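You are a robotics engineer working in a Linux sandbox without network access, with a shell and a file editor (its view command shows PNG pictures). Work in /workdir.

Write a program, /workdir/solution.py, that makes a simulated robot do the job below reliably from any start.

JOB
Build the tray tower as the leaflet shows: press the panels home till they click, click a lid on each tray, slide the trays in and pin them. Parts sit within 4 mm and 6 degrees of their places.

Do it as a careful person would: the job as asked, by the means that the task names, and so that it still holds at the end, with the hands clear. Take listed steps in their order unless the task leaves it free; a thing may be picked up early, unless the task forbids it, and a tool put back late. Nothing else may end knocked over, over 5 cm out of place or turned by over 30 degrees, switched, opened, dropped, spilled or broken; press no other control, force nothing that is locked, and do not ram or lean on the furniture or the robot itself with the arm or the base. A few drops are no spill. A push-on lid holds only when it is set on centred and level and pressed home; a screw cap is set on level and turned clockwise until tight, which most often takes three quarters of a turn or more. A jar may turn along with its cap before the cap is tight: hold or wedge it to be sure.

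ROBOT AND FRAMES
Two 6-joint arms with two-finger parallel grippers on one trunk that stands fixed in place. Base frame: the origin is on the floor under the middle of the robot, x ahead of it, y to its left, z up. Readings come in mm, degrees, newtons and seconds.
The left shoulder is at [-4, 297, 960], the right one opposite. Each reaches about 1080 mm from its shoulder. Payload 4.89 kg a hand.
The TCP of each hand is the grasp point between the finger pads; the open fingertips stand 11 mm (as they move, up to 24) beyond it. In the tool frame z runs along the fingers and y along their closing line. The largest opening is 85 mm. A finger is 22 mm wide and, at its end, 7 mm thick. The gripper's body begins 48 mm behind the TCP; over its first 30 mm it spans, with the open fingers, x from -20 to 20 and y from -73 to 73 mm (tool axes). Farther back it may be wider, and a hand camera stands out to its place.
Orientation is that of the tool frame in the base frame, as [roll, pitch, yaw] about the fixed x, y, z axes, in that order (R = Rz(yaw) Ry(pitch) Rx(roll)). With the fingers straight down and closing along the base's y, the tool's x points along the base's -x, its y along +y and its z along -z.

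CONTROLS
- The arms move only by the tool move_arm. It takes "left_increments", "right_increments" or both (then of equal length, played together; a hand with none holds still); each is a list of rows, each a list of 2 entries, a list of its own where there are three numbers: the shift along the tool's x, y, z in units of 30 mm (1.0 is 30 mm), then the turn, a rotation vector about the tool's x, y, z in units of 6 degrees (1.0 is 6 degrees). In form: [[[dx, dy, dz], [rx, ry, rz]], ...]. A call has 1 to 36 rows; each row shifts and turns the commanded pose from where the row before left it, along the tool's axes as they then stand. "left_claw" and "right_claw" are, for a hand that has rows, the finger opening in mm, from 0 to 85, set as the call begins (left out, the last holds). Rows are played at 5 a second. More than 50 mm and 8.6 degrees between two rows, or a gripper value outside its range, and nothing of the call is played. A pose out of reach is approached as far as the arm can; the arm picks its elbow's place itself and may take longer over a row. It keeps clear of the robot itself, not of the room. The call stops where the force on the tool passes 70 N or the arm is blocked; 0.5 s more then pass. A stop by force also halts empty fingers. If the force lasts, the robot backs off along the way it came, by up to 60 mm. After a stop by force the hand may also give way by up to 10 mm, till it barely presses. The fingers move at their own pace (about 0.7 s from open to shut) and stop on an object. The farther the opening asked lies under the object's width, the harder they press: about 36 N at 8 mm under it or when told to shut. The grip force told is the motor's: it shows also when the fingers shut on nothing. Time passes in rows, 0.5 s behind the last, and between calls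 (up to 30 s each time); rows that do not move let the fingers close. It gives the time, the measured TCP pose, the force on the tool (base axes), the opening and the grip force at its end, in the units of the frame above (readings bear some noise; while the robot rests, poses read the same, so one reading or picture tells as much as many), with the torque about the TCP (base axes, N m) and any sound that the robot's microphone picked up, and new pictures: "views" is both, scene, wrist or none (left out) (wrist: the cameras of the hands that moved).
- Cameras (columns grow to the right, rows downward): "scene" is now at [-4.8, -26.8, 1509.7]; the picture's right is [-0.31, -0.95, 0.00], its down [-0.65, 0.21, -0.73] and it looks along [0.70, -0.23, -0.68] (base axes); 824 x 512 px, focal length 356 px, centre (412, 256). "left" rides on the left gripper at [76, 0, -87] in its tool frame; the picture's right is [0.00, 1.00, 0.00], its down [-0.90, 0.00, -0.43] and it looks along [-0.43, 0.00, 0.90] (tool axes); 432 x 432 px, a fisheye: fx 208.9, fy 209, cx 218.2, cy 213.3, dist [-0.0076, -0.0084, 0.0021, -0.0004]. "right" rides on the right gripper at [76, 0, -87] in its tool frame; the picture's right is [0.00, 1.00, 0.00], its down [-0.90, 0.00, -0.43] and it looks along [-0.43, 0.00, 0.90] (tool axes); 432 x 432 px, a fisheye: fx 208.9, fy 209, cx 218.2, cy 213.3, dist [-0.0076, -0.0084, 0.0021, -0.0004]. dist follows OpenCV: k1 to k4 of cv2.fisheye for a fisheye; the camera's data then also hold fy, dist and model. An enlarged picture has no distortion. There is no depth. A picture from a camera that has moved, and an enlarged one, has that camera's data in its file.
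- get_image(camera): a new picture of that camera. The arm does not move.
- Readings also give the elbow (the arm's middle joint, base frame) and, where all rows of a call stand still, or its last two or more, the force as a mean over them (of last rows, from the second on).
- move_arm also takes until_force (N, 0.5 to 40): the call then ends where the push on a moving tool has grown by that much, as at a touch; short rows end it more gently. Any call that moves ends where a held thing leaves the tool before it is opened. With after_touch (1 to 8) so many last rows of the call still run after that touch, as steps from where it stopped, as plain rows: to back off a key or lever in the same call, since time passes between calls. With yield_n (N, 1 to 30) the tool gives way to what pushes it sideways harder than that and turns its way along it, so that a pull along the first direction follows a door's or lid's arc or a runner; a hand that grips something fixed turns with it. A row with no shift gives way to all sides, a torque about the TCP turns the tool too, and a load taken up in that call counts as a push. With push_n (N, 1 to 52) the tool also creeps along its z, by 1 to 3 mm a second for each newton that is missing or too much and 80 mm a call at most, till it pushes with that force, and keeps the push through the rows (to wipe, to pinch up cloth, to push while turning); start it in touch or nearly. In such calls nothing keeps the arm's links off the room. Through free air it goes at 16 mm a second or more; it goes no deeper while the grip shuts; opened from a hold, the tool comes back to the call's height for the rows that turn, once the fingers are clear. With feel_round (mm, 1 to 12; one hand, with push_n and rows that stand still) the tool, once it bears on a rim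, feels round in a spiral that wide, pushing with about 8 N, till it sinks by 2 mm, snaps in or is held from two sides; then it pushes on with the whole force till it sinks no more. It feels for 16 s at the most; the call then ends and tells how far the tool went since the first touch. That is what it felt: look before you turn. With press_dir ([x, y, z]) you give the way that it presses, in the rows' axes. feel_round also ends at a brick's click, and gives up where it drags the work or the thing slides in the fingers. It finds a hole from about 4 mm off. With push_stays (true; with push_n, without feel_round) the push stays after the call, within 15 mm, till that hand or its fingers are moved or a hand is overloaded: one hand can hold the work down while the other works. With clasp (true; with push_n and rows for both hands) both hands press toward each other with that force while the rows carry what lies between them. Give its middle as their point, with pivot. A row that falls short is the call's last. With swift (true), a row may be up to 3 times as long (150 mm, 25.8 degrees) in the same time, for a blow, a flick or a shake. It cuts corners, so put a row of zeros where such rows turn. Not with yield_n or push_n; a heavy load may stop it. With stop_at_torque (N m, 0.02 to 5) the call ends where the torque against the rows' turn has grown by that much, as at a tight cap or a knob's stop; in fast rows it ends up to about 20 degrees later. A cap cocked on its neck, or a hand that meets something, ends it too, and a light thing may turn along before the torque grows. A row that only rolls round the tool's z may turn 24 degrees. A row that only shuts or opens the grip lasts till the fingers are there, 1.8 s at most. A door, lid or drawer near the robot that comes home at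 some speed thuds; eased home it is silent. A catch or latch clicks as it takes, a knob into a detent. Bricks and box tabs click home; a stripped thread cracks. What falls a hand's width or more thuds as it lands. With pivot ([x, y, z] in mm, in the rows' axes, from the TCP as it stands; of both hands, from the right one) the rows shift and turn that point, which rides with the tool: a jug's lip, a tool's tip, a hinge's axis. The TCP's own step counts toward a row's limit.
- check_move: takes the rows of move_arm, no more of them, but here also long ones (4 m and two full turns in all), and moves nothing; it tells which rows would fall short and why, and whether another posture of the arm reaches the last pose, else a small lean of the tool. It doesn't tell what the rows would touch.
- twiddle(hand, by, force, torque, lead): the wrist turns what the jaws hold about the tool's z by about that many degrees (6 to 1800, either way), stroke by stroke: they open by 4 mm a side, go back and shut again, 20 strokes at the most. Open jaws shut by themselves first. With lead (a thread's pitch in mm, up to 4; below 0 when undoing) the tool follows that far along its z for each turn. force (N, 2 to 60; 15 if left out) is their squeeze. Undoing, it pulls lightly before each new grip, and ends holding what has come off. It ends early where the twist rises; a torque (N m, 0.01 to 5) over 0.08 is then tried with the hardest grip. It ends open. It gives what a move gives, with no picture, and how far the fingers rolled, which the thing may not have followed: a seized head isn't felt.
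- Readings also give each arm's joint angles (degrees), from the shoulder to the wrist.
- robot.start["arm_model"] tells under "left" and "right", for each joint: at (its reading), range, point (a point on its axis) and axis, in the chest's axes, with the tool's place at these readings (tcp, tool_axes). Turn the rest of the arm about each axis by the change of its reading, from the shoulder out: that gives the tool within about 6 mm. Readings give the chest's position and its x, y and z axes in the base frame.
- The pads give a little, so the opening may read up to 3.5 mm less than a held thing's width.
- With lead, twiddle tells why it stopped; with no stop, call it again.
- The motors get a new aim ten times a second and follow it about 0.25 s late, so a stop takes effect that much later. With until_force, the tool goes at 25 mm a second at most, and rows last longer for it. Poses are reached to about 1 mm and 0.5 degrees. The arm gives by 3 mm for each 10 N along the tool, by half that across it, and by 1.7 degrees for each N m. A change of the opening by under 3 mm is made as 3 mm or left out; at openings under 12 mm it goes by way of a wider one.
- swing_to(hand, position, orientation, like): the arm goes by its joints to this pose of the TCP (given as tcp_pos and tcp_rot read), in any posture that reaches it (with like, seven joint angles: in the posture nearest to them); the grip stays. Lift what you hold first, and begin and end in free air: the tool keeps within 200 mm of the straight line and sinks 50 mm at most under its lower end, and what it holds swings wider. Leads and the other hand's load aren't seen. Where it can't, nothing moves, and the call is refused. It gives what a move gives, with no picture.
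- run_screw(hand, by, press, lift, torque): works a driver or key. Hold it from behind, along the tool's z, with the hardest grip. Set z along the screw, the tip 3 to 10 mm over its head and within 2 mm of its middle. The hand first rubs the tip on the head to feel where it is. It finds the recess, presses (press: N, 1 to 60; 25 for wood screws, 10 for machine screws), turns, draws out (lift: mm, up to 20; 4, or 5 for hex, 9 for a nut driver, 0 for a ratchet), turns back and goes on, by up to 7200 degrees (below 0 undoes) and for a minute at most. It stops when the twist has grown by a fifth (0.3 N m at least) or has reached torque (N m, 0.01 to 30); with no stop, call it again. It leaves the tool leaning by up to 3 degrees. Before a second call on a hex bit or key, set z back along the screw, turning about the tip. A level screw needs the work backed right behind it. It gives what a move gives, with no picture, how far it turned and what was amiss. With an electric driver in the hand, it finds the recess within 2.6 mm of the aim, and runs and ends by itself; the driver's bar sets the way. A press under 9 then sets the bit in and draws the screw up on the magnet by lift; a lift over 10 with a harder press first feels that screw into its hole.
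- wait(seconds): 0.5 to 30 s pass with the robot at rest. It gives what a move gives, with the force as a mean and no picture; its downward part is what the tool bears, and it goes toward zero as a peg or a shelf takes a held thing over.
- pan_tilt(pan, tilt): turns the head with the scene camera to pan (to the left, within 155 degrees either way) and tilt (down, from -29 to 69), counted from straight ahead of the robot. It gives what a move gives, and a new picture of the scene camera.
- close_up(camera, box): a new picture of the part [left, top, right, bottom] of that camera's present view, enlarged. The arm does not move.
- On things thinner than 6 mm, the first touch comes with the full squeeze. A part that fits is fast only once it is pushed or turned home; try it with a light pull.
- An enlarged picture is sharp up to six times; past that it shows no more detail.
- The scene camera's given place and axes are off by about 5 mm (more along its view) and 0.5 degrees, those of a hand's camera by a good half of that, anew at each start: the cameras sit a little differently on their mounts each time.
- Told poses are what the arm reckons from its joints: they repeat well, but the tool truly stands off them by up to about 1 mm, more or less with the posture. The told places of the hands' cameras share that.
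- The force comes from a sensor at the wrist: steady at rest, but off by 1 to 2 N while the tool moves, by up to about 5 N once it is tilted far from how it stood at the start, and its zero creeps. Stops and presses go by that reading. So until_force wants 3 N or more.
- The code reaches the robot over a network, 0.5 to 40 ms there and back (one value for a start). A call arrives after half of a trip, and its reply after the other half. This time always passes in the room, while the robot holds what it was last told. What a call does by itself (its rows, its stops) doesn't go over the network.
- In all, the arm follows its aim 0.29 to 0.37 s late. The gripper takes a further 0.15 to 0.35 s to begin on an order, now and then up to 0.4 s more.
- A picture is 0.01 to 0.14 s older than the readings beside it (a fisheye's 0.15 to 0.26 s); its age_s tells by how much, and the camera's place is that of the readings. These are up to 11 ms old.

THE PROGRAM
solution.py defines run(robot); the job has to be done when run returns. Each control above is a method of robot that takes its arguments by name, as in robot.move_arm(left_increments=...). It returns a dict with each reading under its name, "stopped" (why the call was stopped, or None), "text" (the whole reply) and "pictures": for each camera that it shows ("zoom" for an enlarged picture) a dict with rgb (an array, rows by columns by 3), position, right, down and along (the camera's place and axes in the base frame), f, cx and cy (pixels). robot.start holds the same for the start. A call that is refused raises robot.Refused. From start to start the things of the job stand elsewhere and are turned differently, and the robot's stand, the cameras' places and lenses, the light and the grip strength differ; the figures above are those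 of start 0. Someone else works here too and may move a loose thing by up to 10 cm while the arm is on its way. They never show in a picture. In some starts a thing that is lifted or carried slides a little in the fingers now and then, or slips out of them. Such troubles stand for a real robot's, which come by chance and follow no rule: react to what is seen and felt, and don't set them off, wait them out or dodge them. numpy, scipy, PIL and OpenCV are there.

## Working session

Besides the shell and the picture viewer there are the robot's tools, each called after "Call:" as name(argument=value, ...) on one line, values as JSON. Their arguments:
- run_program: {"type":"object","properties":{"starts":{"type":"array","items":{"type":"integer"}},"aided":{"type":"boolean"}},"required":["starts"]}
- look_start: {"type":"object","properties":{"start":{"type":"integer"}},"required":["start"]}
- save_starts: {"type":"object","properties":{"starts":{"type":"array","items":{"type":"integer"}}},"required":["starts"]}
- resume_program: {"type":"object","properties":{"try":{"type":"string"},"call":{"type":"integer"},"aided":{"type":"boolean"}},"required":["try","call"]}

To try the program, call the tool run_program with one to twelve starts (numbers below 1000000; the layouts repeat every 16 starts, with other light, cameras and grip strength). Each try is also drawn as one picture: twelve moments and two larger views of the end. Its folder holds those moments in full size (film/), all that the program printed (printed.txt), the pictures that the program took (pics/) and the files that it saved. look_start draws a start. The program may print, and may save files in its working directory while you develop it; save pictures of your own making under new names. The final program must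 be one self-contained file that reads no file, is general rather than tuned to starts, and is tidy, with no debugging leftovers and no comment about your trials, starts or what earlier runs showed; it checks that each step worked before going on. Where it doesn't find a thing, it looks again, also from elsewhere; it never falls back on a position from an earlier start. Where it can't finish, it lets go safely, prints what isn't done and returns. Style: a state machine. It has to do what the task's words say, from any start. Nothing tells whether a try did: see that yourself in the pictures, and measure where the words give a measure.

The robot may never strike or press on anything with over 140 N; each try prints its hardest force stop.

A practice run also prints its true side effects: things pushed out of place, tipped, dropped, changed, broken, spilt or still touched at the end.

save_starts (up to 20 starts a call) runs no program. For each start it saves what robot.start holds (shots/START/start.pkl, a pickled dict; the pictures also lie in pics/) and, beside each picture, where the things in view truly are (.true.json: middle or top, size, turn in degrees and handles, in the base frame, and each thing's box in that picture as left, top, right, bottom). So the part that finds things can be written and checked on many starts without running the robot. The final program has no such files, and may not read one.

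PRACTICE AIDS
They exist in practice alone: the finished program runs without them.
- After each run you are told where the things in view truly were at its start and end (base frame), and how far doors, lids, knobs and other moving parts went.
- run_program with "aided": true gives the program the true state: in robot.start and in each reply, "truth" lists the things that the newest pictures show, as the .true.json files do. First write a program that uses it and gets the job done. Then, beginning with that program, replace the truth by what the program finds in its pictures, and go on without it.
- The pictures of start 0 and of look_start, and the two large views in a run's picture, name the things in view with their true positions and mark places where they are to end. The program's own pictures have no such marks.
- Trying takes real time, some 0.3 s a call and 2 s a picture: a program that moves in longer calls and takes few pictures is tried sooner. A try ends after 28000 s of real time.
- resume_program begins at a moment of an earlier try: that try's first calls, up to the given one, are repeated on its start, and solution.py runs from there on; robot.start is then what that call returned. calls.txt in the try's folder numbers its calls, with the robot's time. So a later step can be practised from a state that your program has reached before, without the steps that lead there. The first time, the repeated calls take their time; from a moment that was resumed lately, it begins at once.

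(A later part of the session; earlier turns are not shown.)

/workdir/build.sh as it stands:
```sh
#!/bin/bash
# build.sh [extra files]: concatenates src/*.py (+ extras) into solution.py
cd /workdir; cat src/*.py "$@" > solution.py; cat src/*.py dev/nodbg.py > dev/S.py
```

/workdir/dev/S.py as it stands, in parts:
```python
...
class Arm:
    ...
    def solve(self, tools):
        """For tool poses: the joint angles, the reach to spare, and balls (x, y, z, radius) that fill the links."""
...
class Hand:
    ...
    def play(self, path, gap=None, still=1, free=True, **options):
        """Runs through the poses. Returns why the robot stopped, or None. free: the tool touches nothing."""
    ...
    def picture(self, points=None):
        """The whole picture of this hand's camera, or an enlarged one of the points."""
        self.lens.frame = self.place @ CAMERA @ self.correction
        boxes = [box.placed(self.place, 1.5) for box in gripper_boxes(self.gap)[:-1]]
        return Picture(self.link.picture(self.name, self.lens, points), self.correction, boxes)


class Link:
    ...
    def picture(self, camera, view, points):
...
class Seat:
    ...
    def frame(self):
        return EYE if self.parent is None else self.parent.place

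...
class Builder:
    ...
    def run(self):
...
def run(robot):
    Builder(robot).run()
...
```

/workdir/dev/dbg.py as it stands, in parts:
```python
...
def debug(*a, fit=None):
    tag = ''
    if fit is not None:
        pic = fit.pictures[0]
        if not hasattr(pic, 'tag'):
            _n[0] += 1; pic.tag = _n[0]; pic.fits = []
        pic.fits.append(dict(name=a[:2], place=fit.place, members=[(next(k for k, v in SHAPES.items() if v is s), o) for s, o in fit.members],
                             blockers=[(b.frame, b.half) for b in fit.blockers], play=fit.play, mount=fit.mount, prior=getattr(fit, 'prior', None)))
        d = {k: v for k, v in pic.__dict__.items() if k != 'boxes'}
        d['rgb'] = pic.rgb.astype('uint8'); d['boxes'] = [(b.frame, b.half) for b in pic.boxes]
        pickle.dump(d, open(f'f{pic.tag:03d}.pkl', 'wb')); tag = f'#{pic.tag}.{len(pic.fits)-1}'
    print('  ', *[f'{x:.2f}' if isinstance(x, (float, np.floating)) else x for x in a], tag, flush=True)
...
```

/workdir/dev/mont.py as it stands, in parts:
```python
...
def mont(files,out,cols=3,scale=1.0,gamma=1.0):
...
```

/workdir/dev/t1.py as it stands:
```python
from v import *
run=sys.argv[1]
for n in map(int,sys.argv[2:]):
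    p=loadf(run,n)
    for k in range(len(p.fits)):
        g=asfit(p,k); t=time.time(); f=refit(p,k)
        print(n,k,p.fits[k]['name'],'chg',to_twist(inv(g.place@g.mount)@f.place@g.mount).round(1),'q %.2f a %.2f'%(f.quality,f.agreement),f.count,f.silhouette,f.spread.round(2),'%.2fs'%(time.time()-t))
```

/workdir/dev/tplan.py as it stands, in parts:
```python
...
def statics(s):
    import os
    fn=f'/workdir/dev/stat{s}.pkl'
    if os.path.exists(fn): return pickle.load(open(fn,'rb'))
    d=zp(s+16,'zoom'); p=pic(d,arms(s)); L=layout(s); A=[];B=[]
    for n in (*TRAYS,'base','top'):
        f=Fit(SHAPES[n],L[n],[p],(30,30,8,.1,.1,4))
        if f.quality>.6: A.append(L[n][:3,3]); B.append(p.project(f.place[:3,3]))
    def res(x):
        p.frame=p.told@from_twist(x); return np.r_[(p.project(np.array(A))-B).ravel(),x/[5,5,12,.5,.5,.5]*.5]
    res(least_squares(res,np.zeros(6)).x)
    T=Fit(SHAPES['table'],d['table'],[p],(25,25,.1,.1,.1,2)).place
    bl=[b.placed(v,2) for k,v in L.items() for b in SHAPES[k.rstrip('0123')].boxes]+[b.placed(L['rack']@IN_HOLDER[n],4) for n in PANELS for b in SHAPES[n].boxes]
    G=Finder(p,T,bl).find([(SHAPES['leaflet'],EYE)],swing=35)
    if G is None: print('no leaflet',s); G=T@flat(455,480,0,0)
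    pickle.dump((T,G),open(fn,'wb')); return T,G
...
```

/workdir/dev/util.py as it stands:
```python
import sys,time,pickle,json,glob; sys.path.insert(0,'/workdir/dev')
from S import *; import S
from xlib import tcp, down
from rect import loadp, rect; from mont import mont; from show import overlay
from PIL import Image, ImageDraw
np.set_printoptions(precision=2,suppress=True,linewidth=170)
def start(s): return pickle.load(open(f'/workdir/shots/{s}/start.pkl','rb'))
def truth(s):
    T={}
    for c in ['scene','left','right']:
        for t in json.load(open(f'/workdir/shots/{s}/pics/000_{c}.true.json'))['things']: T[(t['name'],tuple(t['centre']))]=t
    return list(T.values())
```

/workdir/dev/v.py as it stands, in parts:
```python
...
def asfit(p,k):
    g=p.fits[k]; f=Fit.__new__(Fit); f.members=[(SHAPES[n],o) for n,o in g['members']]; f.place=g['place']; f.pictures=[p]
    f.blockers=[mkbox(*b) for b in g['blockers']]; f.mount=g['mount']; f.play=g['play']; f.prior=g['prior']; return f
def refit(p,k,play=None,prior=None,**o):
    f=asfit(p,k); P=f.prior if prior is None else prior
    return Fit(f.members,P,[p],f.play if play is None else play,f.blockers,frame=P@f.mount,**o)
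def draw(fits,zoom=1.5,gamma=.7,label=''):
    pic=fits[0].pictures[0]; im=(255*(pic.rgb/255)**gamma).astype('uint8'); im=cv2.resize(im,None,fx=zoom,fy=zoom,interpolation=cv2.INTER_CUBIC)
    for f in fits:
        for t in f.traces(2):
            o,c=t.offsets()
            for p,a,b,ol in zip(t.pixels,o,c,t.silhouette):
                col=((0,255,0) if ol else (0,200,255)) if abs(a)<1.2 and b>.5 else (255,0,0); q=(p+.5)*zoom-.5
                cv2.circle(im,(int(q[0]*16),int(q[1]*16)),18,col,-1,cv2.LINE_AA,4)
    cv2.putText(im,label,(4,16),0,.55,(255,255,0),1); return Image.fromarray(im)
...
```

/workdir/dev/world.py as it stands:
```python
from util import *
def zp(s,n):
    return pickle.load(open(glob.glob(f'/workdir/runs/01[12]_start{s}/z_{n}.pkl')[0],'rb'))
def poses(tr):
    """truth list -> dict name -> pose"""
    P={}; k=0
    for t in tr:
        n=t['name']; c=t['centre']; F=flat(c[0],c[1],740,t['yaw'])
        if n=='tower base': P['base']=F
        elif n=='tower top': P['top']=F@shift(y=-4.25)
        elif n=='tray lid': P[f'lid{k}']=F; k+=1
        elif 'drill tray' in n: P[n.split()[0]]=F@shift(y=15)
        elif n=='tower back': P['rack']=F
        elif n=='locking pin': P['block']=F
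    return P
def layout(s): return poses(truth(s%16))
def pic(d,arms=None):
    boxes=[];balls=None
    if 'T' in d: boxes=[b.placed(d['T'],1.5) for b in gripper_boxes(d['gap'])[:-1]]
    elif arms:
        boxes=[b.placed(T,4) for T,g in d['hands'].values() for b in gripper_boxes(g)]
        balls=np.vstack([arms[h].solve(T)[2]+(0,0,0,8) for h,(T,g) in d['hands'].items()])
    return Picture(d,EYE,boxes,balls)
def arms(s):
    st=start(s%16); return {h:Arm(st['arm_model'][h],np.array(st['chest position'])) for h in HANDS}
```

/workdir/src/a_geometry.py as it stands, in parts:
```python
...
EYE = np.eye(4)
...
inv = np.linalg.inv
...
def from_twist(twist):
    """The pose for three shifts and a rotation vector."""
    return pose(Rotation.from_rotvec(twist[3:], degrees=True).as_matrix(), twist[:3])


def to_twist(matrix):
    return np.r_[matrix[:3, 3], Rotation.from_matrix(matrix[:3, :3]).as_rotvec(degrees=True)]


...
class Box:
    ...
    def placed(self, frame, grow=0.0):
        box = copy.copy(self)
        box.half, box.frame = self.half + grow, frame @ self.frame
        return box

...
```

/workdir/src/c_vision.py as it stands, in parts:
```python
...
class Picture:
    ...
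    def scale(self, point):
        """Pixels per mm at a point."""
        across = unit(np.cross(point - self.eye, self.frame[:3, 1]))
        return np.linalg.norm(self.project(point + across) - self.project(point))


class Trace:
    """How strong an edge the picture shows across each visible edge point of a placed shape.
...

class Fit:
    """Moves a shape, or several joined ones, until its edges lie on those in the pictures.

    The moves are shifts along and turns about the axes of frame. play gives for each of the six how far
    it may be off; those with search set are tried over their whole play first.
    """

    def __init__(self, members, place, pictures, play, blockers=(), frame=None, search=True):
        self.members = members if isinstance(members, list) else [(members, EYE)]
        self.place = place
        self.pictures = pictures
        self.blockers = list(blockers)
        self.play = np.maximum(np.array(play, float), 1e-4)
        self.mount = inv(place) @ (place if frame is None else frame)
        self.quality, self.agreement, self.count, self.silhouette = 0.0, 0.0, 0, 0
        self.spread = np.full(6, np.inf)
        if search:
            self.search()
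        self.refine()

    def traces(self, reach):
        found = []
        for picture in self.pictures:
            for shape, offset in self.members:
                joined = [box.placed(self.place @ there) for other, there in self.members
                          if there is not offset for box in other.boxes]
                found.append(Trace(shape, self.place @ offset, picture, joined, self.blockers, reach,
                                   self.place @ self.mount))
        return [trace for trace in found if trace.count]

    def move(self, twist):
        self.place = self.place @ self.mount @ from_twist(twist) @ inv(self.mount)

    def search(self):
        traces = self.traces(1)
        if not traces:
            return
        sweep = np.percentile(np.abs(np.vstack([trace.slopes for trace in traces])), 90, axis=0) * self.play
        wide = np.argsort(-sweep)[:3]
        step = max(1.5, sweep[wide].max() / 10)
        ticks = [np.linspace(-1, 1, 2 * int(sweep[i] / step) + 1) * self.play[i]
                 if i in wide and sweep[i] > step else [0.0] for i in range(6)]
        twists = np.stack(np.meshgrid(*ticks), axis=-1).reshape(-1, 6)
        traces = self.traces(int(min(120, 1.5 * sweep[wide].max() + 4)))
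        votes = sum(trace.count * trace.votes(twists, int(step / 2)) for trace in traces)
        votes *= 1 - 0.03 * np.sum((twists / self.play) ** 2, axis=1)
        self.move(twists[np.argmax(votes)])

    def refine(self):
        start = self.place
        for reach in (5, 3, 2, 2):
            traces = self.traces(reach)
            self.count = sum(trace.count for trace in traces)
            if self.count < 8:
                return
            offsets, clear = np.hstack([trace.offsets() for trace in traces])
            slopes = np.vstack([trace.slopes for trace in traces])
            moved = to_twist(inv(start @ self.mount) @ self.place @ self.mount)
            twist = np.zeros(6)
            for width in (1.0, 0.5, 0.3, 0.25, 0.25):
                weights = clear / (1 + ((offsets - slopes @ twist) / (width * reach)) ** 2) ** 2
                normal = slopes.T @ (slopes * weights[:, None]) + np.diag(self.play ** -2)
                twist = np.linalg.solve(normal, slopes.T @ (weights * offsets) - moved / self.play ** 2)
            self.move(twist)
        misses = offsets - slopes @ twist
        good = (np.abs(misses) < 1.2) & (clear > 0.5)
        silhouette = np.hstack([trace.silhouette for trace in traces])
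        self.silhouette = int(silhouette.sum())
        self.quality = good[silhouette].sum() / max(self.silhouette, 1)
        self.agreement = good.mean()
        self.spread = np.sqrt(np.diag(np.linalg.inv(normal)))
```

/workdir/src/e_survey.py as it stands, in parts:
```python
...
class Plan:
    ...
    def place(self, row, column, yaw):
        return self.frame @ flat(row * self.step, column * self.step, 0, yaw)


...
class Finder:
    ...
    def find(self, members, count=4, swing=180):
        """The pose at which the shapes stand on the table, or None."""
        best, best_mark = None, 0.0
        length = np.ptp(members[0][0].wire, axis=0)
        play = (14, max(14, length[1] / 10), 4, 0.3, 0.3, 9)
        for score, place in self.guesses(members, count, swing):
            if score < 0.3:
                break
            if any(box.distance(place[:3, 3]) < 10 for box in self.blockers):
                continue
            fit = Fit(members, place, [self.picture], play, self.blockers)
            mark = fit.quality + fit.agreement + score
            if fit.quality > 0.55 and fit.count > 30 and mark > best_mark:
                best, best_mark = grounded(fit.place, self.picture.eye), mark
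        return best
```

View /workdir/m0.png

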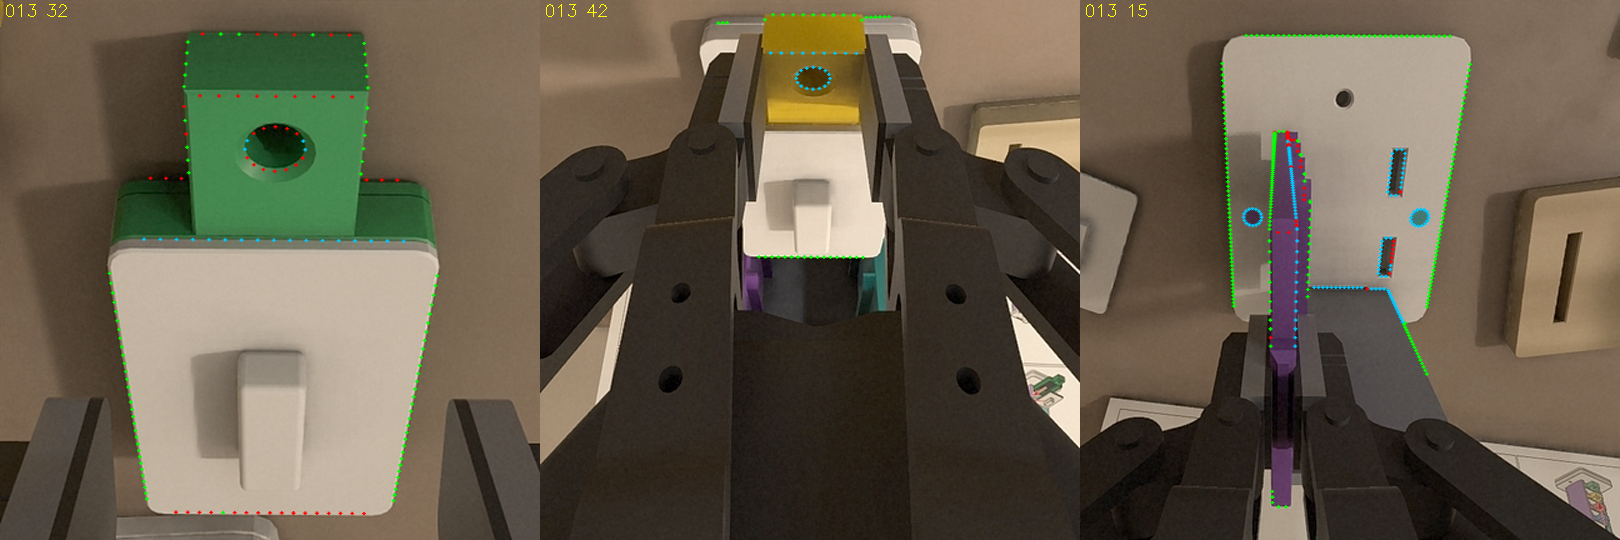

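```bash
cd /workdir; python3 - <<'E'
p='src/c_vision.py'; s=open(p).read()
old=s[s.index('class Fit:'):]
new='''class Fit:
    """Moves a shape, or several joined ones, until its edges lie on those in a picture.

    The moves are shifts along and turns about the axes of frame. play gives for each of the six how far it
    may be off; the whole play is searched first. quality is the share of the silhouette that is then found,
    agreement the share of all edges, and spread tells how exact each of the six values is.
    """

    def __init__(self, members, place, picture, play, blockers=(), frame=None):
        self.members, self.place, self.picture, self.blockers = members, place, picture, list(blockers)
        self.play = np.array(play, float)
        self.mount = EYE if frame is None else inv(place) @ frame
        self.grain = max(1.0, picture.scale(place[:3, 3]) / 2.5)   # pixels within which a shape is true
        self.quality, self.agreement, self.count, self.silhouette = 0.0, 0.0, 0, 0
        self.spread = np.full(6, np.inf)
        self.search()
        self.refine()

    def traces(self, reach):
        boxes = [[box.placed(self.place @ offset) for box in shape.boxes] for shape, offset in self.members]
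        found = [Trace(shape, self.place @ offset, self.picture, sum(boxes[:i] + boxes[i + 1:], []), self.blockers,
                       reach, self.place @ self.mount) for i, (shape, offset) in enumerate(self.members)]
        return [trace for trace in found if trace.count]

    def move(self, twist):
        self.place = self.place @ self.mount @ from_twist(twist) @ inv(self.mount)

    def search(self):
        traces = self.traces(1)
        if not traces:
            return
        sweep = np.percentile(np.abs(np.vstack([trace.slopes for trace in traces])), 90, axis=0) * self.play
        wide = np.argsort(-sweep)[:3]
        step = max(1.5, sweep[wide].max() / 10)
        ticks = [np.linspace(-1, 1, 2 * int(sweep[i] / step) + 1) * self.play[i]
                 if i in wide and sweep[i] > step else [0.0] for i in range(6)]
        twists = np.stack(np.meshgrid(*ticks), axis=-1).reshape(-1, 6)
        traces = self.traces(int(min(120, 1.5 * sweep[wide].max() + 4)))
        votes = sum(trace.count * trace.votes(twists, int(step / 2)) for trace in traces)
        votes *= 1 - 0.03 * np.sum((twists / self.play) ** 2, axis=1)
        self.move(twists[np.argmax(votes)])

    def refine(self):
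        start = self.place
        for reach in (5, 3, 2, 2):
            traces = self.traces(round(reach * self.grain))
            self.count = sum(trace.count for trace in traces)
            if self.count < 8:
                return
            offsets, clear = np.hstack([trace.offsets() for trace in traces])
            offsets, slopes = offsets / self.grain, np.vstack([trace.slopes for trace in traces]) / self.grain
            moved = to_twist(inv(start @ self.mount) @ self.place @ self.mount)
            twist = np.zeros(6)
            for width in (1.0, 0.5, 0.3, 0.25, 0.25):
                weights = clear / (1 + ((offsets - slopes @ twist) / (width * reach)) ** 2) ** 2
                normal = slopes.T @ (slopes * weights[:, None]) + np.diag(self.play ** -2)
                twist = np.linalg.solve(normal, slopes.T @ (weights * offsets) - moved / self.play ** 2)
            self.move(twist)
        good = (np.abs(offsets - slopes @ twist) < 1.2) & (clear > 0.5)
        silhouette = np.hstack([trace.silhouette for trace in traces])
        self.silhouette = int(silhouette.sum())
        self.quality = good[silhouette].sum() / max(self.silhouette, 1)
        self.agreement = good.mean()
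        self.spread = np.sqrt(np.diag(np.linalg.inv(normal)))
'''
s=s.replace(old,new); open(p,'w').write(s)
p='dev/v.py'; s=open(p).read()
s=s.replace('f.pictures=[p]','f.picture=p; f.grain=max(1,p.scale(f.place[:3,3])/2.5)').replace('Fit(f.members,P,[p],','Fit(f.members,P,p,').replace('fits[0].pictures[0]','fits[0].picture')
s=s.replace('''        for t in f.traces(2):
            o,c=t.offsets()''','''        for t in f.traces(round(2*f.grain)):
            o,c=t.offsets(); o=o/f.grain''')
open(p,'w').write(s)
p='dev/dbg.py'; s=open(p).read(); s=s.replace('fit.pictures[0]','fit.picture'); open(p,'w').write(s)
E
sed -i 's/Fit(members, place, \[self.picture\]/Fit(members, place, self.picture/' src/e_survey.py
./build.sh dev/dbg.py; cd dev; python3 t1.py 013 14 15 21 25 28 29 30 32 33 36 37 38 41 42; cat tfind.py
```

```text
14 0 ('load', 'purple') chg [-1.1  0.   1.4  0.1  0.4  0. ] q 0.83 a 0.84 167 111 [0.76 0.09 0.45 0.06 0.4  0.14] 0.02s
14 1 ('locate', 'base') chg [ 0.   0.   0.1  0.  -0.  -0. ] q 1.00 a 0.97 320 173 [0.07 0.07 0.25 0.09 0.08 0.07] 0.04s
15 0 ('load', 'purple') chg [-2.4  0.1  0.8 -0.   1.1 -0.2] q 0.81 a 0.83 166 109 [0.83 0.13 0.44 0.07 0.44 0.21] 0.02s
15 1 ('locate', 'base') chg [ 0.   0.   0.1  0.  -0.   0. ] q 1.00 a 0.97 275 167 [0.07 0.08 0.23 0.09 0.09 0.07] 0.03s
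21 0 ('locate', 'top') chg [-0.   0.1 -0.1  0.  -0.  -0. ] q 1.00 a 1.00 206 99 [0.05 0.07 0.15 0.09 0.1  0.1 ] 0.03s
25 0 ('locate', 'green') chg [-0. -0.  0.  0. -0. -0.] q 0.99 a 0.99 144 128 [0.12 0.07 0.17 0.1  0.1  0.12] 0.02s
28 0 ('locate', 'lid 3') chg [ 0.  -0.1  0.1  0.  -0.  -0. ] q 1.00 a 1.00 76 76 [0.07 0.13 0.25 0.1  0.1  0.18] 0.01s
29 0 ('load', 'lid 3') chg [ 0. -0. -0.  0.  0.  0.] q 0.95 a 0.95 60 60 [0.17 0.22 0.25 0.37 0.38 0.2 ] 0.01s
29 1 ('locate', 'green') chg [ 0.1 -0.   0.2  0.   0.  -0.1] q 1.00 a 0.97 73 48 [0.28 0.06 0.59 0.1  0.1  0.27] 0.02s
30 0 ('load', 'lid 3') chg [-0. -0. -0. -0.  0.  0.] q 1.00 a 1.00 60 60 [0.14 0.22 0.22 0.37 0.28 0.2 ] 0.01s
30 1 ('locate', 'green') chg [-0. -0.  0.  0. -0.  0.] q 1.00 a 0.98 60 44 [0.4  0.06 0.65 0.1  0.1  0.38] 0.01s
32 0 ('locate', 'green') chg [ 0.   0.2  0.1  0.  -0.   0. ] q 0.92 a 0.84 158 116 [0.06 0.24 0.19 0.09 0.1  0.07] 0.03s
33 0 ('load', 'green') chg [-0.1 -0.   0.4 -0.  -0.1  0. ] q 1.00 a 0.93 45 29 [0.4  0.15 0.73 0.35 0.17 0.34] 0.02s
33 1 ('locate', 'base') chg [-0.  0.  0. -0.  0.  0.] q 0.76 a 0.79 89 17 [0.19 0.62 0.33 0.1  0.1  0.29] 0.07s
36 0 ('locate', 'base') chg [-0.  0.  0.  0. -0. -0.] q 1.00 a 0.55 344 86 [0.1  0.23 0.18 0.09 0.09 0.14] 0.08s
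36 1 ('tray', array([-0.14, -0.96,  0.44,  0.01,  0.05,  0.7 ])) chg [ 1.   0.1 -0.3  0.  -0.  -0.8] q 0.80 a 0.87 75 50 [0.72 0.83 0.6  0.1  0.47 0.59] 0.02s
37 0 ('locate', 'lid 2') chg [ 0.  0. -0.  0.  0. -0.] q 1.00 a 1.00 96 96 [0.05 0.14 0.2  0.09 0.1  0.12] 0.02s
38 0 ('load', 'lid 2') chg [-0.  0.  0.  0.  0.  0.] q 0.98 a 0.98 64 64 [0.11 0.22 0.2  0.33 0.23 0.19] 0.01s
38 1 ('locate', 'yellow') chg [-0.  -0.1  0.   0.   0.   0. ] q 0.98 a 0.99 85 60 [0.15 0.1  0.32 0.1  0.1  0.15] 0.02s
41 0 ('locate', 'yellow') chg [ 0.   0.2 -0.1 -0.   0.   0. ] q 1.00 a 1.00 147 105 [0.06 0.2  0.19 0.08 0.1  0.07] 0.03s
42 0 ('load', 'yellow') chg [ 0.5  0.2 -1.3 -0.   0.4 -0. ] q 1.00 a 1.00 53 28 [0.55 0.19 1.06 0.34 0.29 0.35] 0.02s
42 1 ('locate', 'base') chg [-0.  0. -0. -0. -0. -0.] q 1.00 a 1.00 9 9 [6.   1.45 1.46 0.1  0.1  0.47] 0.09s
from world import *
def family():
    T={n:Thing(n,SHAPES[n.rstrip('0123')]) for n in ('rack','block',*TRAYS,'leaflet','base','top','lid0','lid1','lid2','lid3',*PANELS,'pin')}
    for n in PANELS: T[n].put(IN_HOLDER[n],T['rack'])
    T['pin'].put(IN_HOLDER['pin'],T['block']); return T
if __name__=='__main__':
  ims=[]
  for s in map(int,sys.argv[2:]):
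    try: d=zp(s,sys.argv[1])
    except Exception: continue
    p=pic(d,arms(s)); L=layout(s); T=d['table']; t0=time.time()
    sc=pic(zp(s,'scene'),arms(s)); f=Fit(SHAPES['table'],T,[sc],(15,15,.1,.1,.1,2)); out=f'{s} table {to_twist(inv(T)@f.place)[[0,1,5]]} q{f.quality:.2f}'; T=f.place
    things=family(); bl=[]; errs={}; fits=[]
    for n,t in things.items():
        if t.parent: continue
        f=Finder(p,T,bl).find(t.members())
        if f is None: errs[n]=None; continue
        t.put(f.place); bl=bl+[b for x in t.family() for b in x.boxes(2)]; fits.append(f)
        if n=='leaflet': errs[n]=(to_twist(inv(T)@f.place)[[0,1,5]],f.quality); continue
        ref=min((v for k,v in L.items() if k[:3]==n[:3] and (n[:3]=='lid' or k==n)),key=lambda v:np.linalg.norm(v[:3,3]-f.place[:3,3]))
        a=wrap(heading(f.place)-heading(ref)); per={'lid':180,'blo':90}.get(n[:3],360); a=(a+per/2)%per-per/2
        errs[n]=(np.r_[(f.place-ref)[:2,3],a],f.quality)
    b=errs['base'][0]*(1,1,0) if errs['base'] else 0
    print(out,f'{time.time()-t0:.1f}s base',b); print('   ',' '.join(f'{n[:4]}:'+('NONE' if e is None else '%.0f,%.0f,%.0f/%.1f'%(*(e[0]-(b if n!='leaflet' else 0)),e[1])) for n,e in errs.items()))
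    F=copy.copy(fits[0]); F.members=[(sh,t.place@o) for t in things.values() if t.parent is None and t.offset is not None for sh,o in t.members()]+[(SHAPES['table'],T)]; F.place=EYE; F.blockers=[]
    ims.append(overlay(S,F,zoom=1 if sys.argv[1]=='zoom' else 2))
  mont(ims[:4],'/workdir/m0.png',2)
```

```bash
cd /workdir/dev; sed -i 's/,\[p\],(/,p,(/g' tplan.py; timeout 500 python3 -c "
import cProfile,pstats,sys,runpy
sys.argv=['tplan.py','0']
cProfile.run('runpy.run_path(\"tplan.py\",run_name=\"__main__\")','/tmp/prof')
pstats.Stats('/tmp/prof').sort_stats('cumtime').print_stats(28)" | cut -c1-900 | grep -v '^$' | sed 's#/workdir/dev/##' | head -50
```

```text
0 86s back>base l w6 l10 m33/40; purple>base r w6 l-10 m10/43; teal>base r w6 l-30 m25/39; top>base r w14 l0 m25/24; base>TABLE(0,-180) r w44 l0 m34/23; green>TABLE(0,-10) r w54 l0 m2/1 [50s]; lid 2>green r w36 l10 m22/24; green>base r w26 l35 m13/22; lid 4>yellow r w36 l10 m42/20; yellow>base r w26 l15 m16/19; red>TABLE(312,175) r w33 l30 m20/3 [26s]; lid 3>red r w12 l20 m26/25; red>base r w26 l15 m24/19; blue NONE!!!; pin>base r w18 l0 m70/18
Fri Jan  1 03:13:39 2027    /tmp/prof
         60232208 function calls (59725431 primitive calls) in 86.860 seconds
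   Ordered by: cumulative time
   List reduced from 2664 to 28 due to restriction <28>
   ncalls  tottime  percall  cumtime  percall filename:lineno(function)
    534/1    0.004    0.000   86.937   86.937 {built-in method builtins.exec}
        1    0.000    0.000   86.937   86.937 <string>:1(<module>)
        1    0.000    0.000   86.937   86.937 <frozen runpy>:269(run_path)
        1    0.000    0.000   86.934   86.934 <frozen runpy>:91(_run_module_code)
        1    0.000    0.000   86.933   86.933 <frozen runpy>:65(_run_code)
        1    0.001    0.001   86.933   86.933 tplan.py:1(<module>)
       15    0.000    0.000   85.310    5.687 S.py:1424(next_move)
       10    0.000    0.000   84.421    8.442 S.py:1395(tray_move)
    23937   12.034    0.001   80.186    0.003 S.py:898(margins)
    23576    0.230    0.000   78.392    0.003 S.py:951(margin)
        4    0.014    0.004   77.399   19.350 S.py:1362(relocation)
      100    0.002    0.000   71.455    0.715 S.py:1404(lies_well)
      107    0.060    0.001   69.836    0.653 S.py:1321(direct)
       94    0.000    0.000   69.651    0.741 S.py:1407(<lambda>)
    15247    0.214    0.000   43.762    0.003 S.py:1294(pick_margin)
     7276    0.103    0.000   35.470    0.005 S.py:1298(seat_margin)
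   622772    5.350    0.000   26.636    0.000 S.py:115(distance)
  4120700   26.249    0.000   26.249    0.000 {method 'reduce' of 'numpy.ufunc' objects}
    42130    3.063    0.000   15.755    0.000 S.py:619(solve)
   649421    0.237    0.000   12.059    0.000 {method 'max' of 'numpy.ndarray' objects}
    52167    4.266    0.000   11.263    0.000 S.py:995(ball_gaps)
 1097/579    0.003    0.000    8.561    0.015 {built-in method builtins.next}
      140    0.002    0.000    8.262    0.059 S.py:1338(can_seat)
34988/31408    0.019    0.000    8.260    0.000 {built-in method builtins.any}
     1882    0.004    0.000    8.238    0.004 S.py:1340(<genexpr>)
    17389    0.019    0.000    7.204    0.000 S.py:1076(resting_balls)
```

```bash
cd /workdir; ls *.png runs/002*/ runs/002*/pics runs/003*/pics | head -70
```

```text
m0.png
m1.png

runs/002_start2/:
calls.txt
film
film.png
pics
printed.txt
solution.py

runs/002_start2/pics:
000_left.json
000_left.png
000_right.json
000_right.png
000_scene.json
000_scene.png
001_scene.json
001_scene.png
002_zoom.json
002_zoom.png
003_zoom.json
003_zoom.png
004_zoom.json
004_zoom.png
005_zoom.json
005_zoom.png
006_zoom.json
006_zoom.png
007_zoom.json
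007_zoom.png
008_zoom.json
008_zoom.png
009_zoom.json
009_zoom.png
010_zoom.json
010_zoom.png
011_zoom.json
011_zoom.png

runs/003_start2/pics:
000_left.json
000_left.png
000_right.json
000_right.png
000_scene.json
000_scene.png
004_zoom.json
004_zoom.png
```

```bash
cd /workdir/dev; python3 -c "
from util import *
mont([Image.open(f'/workdir/runs/002_start2/pics/{n:03d}_zoom.png').resize((330,205)) for n in range(2,12)],'/workdir/m0.png',5)"
```

```text
(no output)
```

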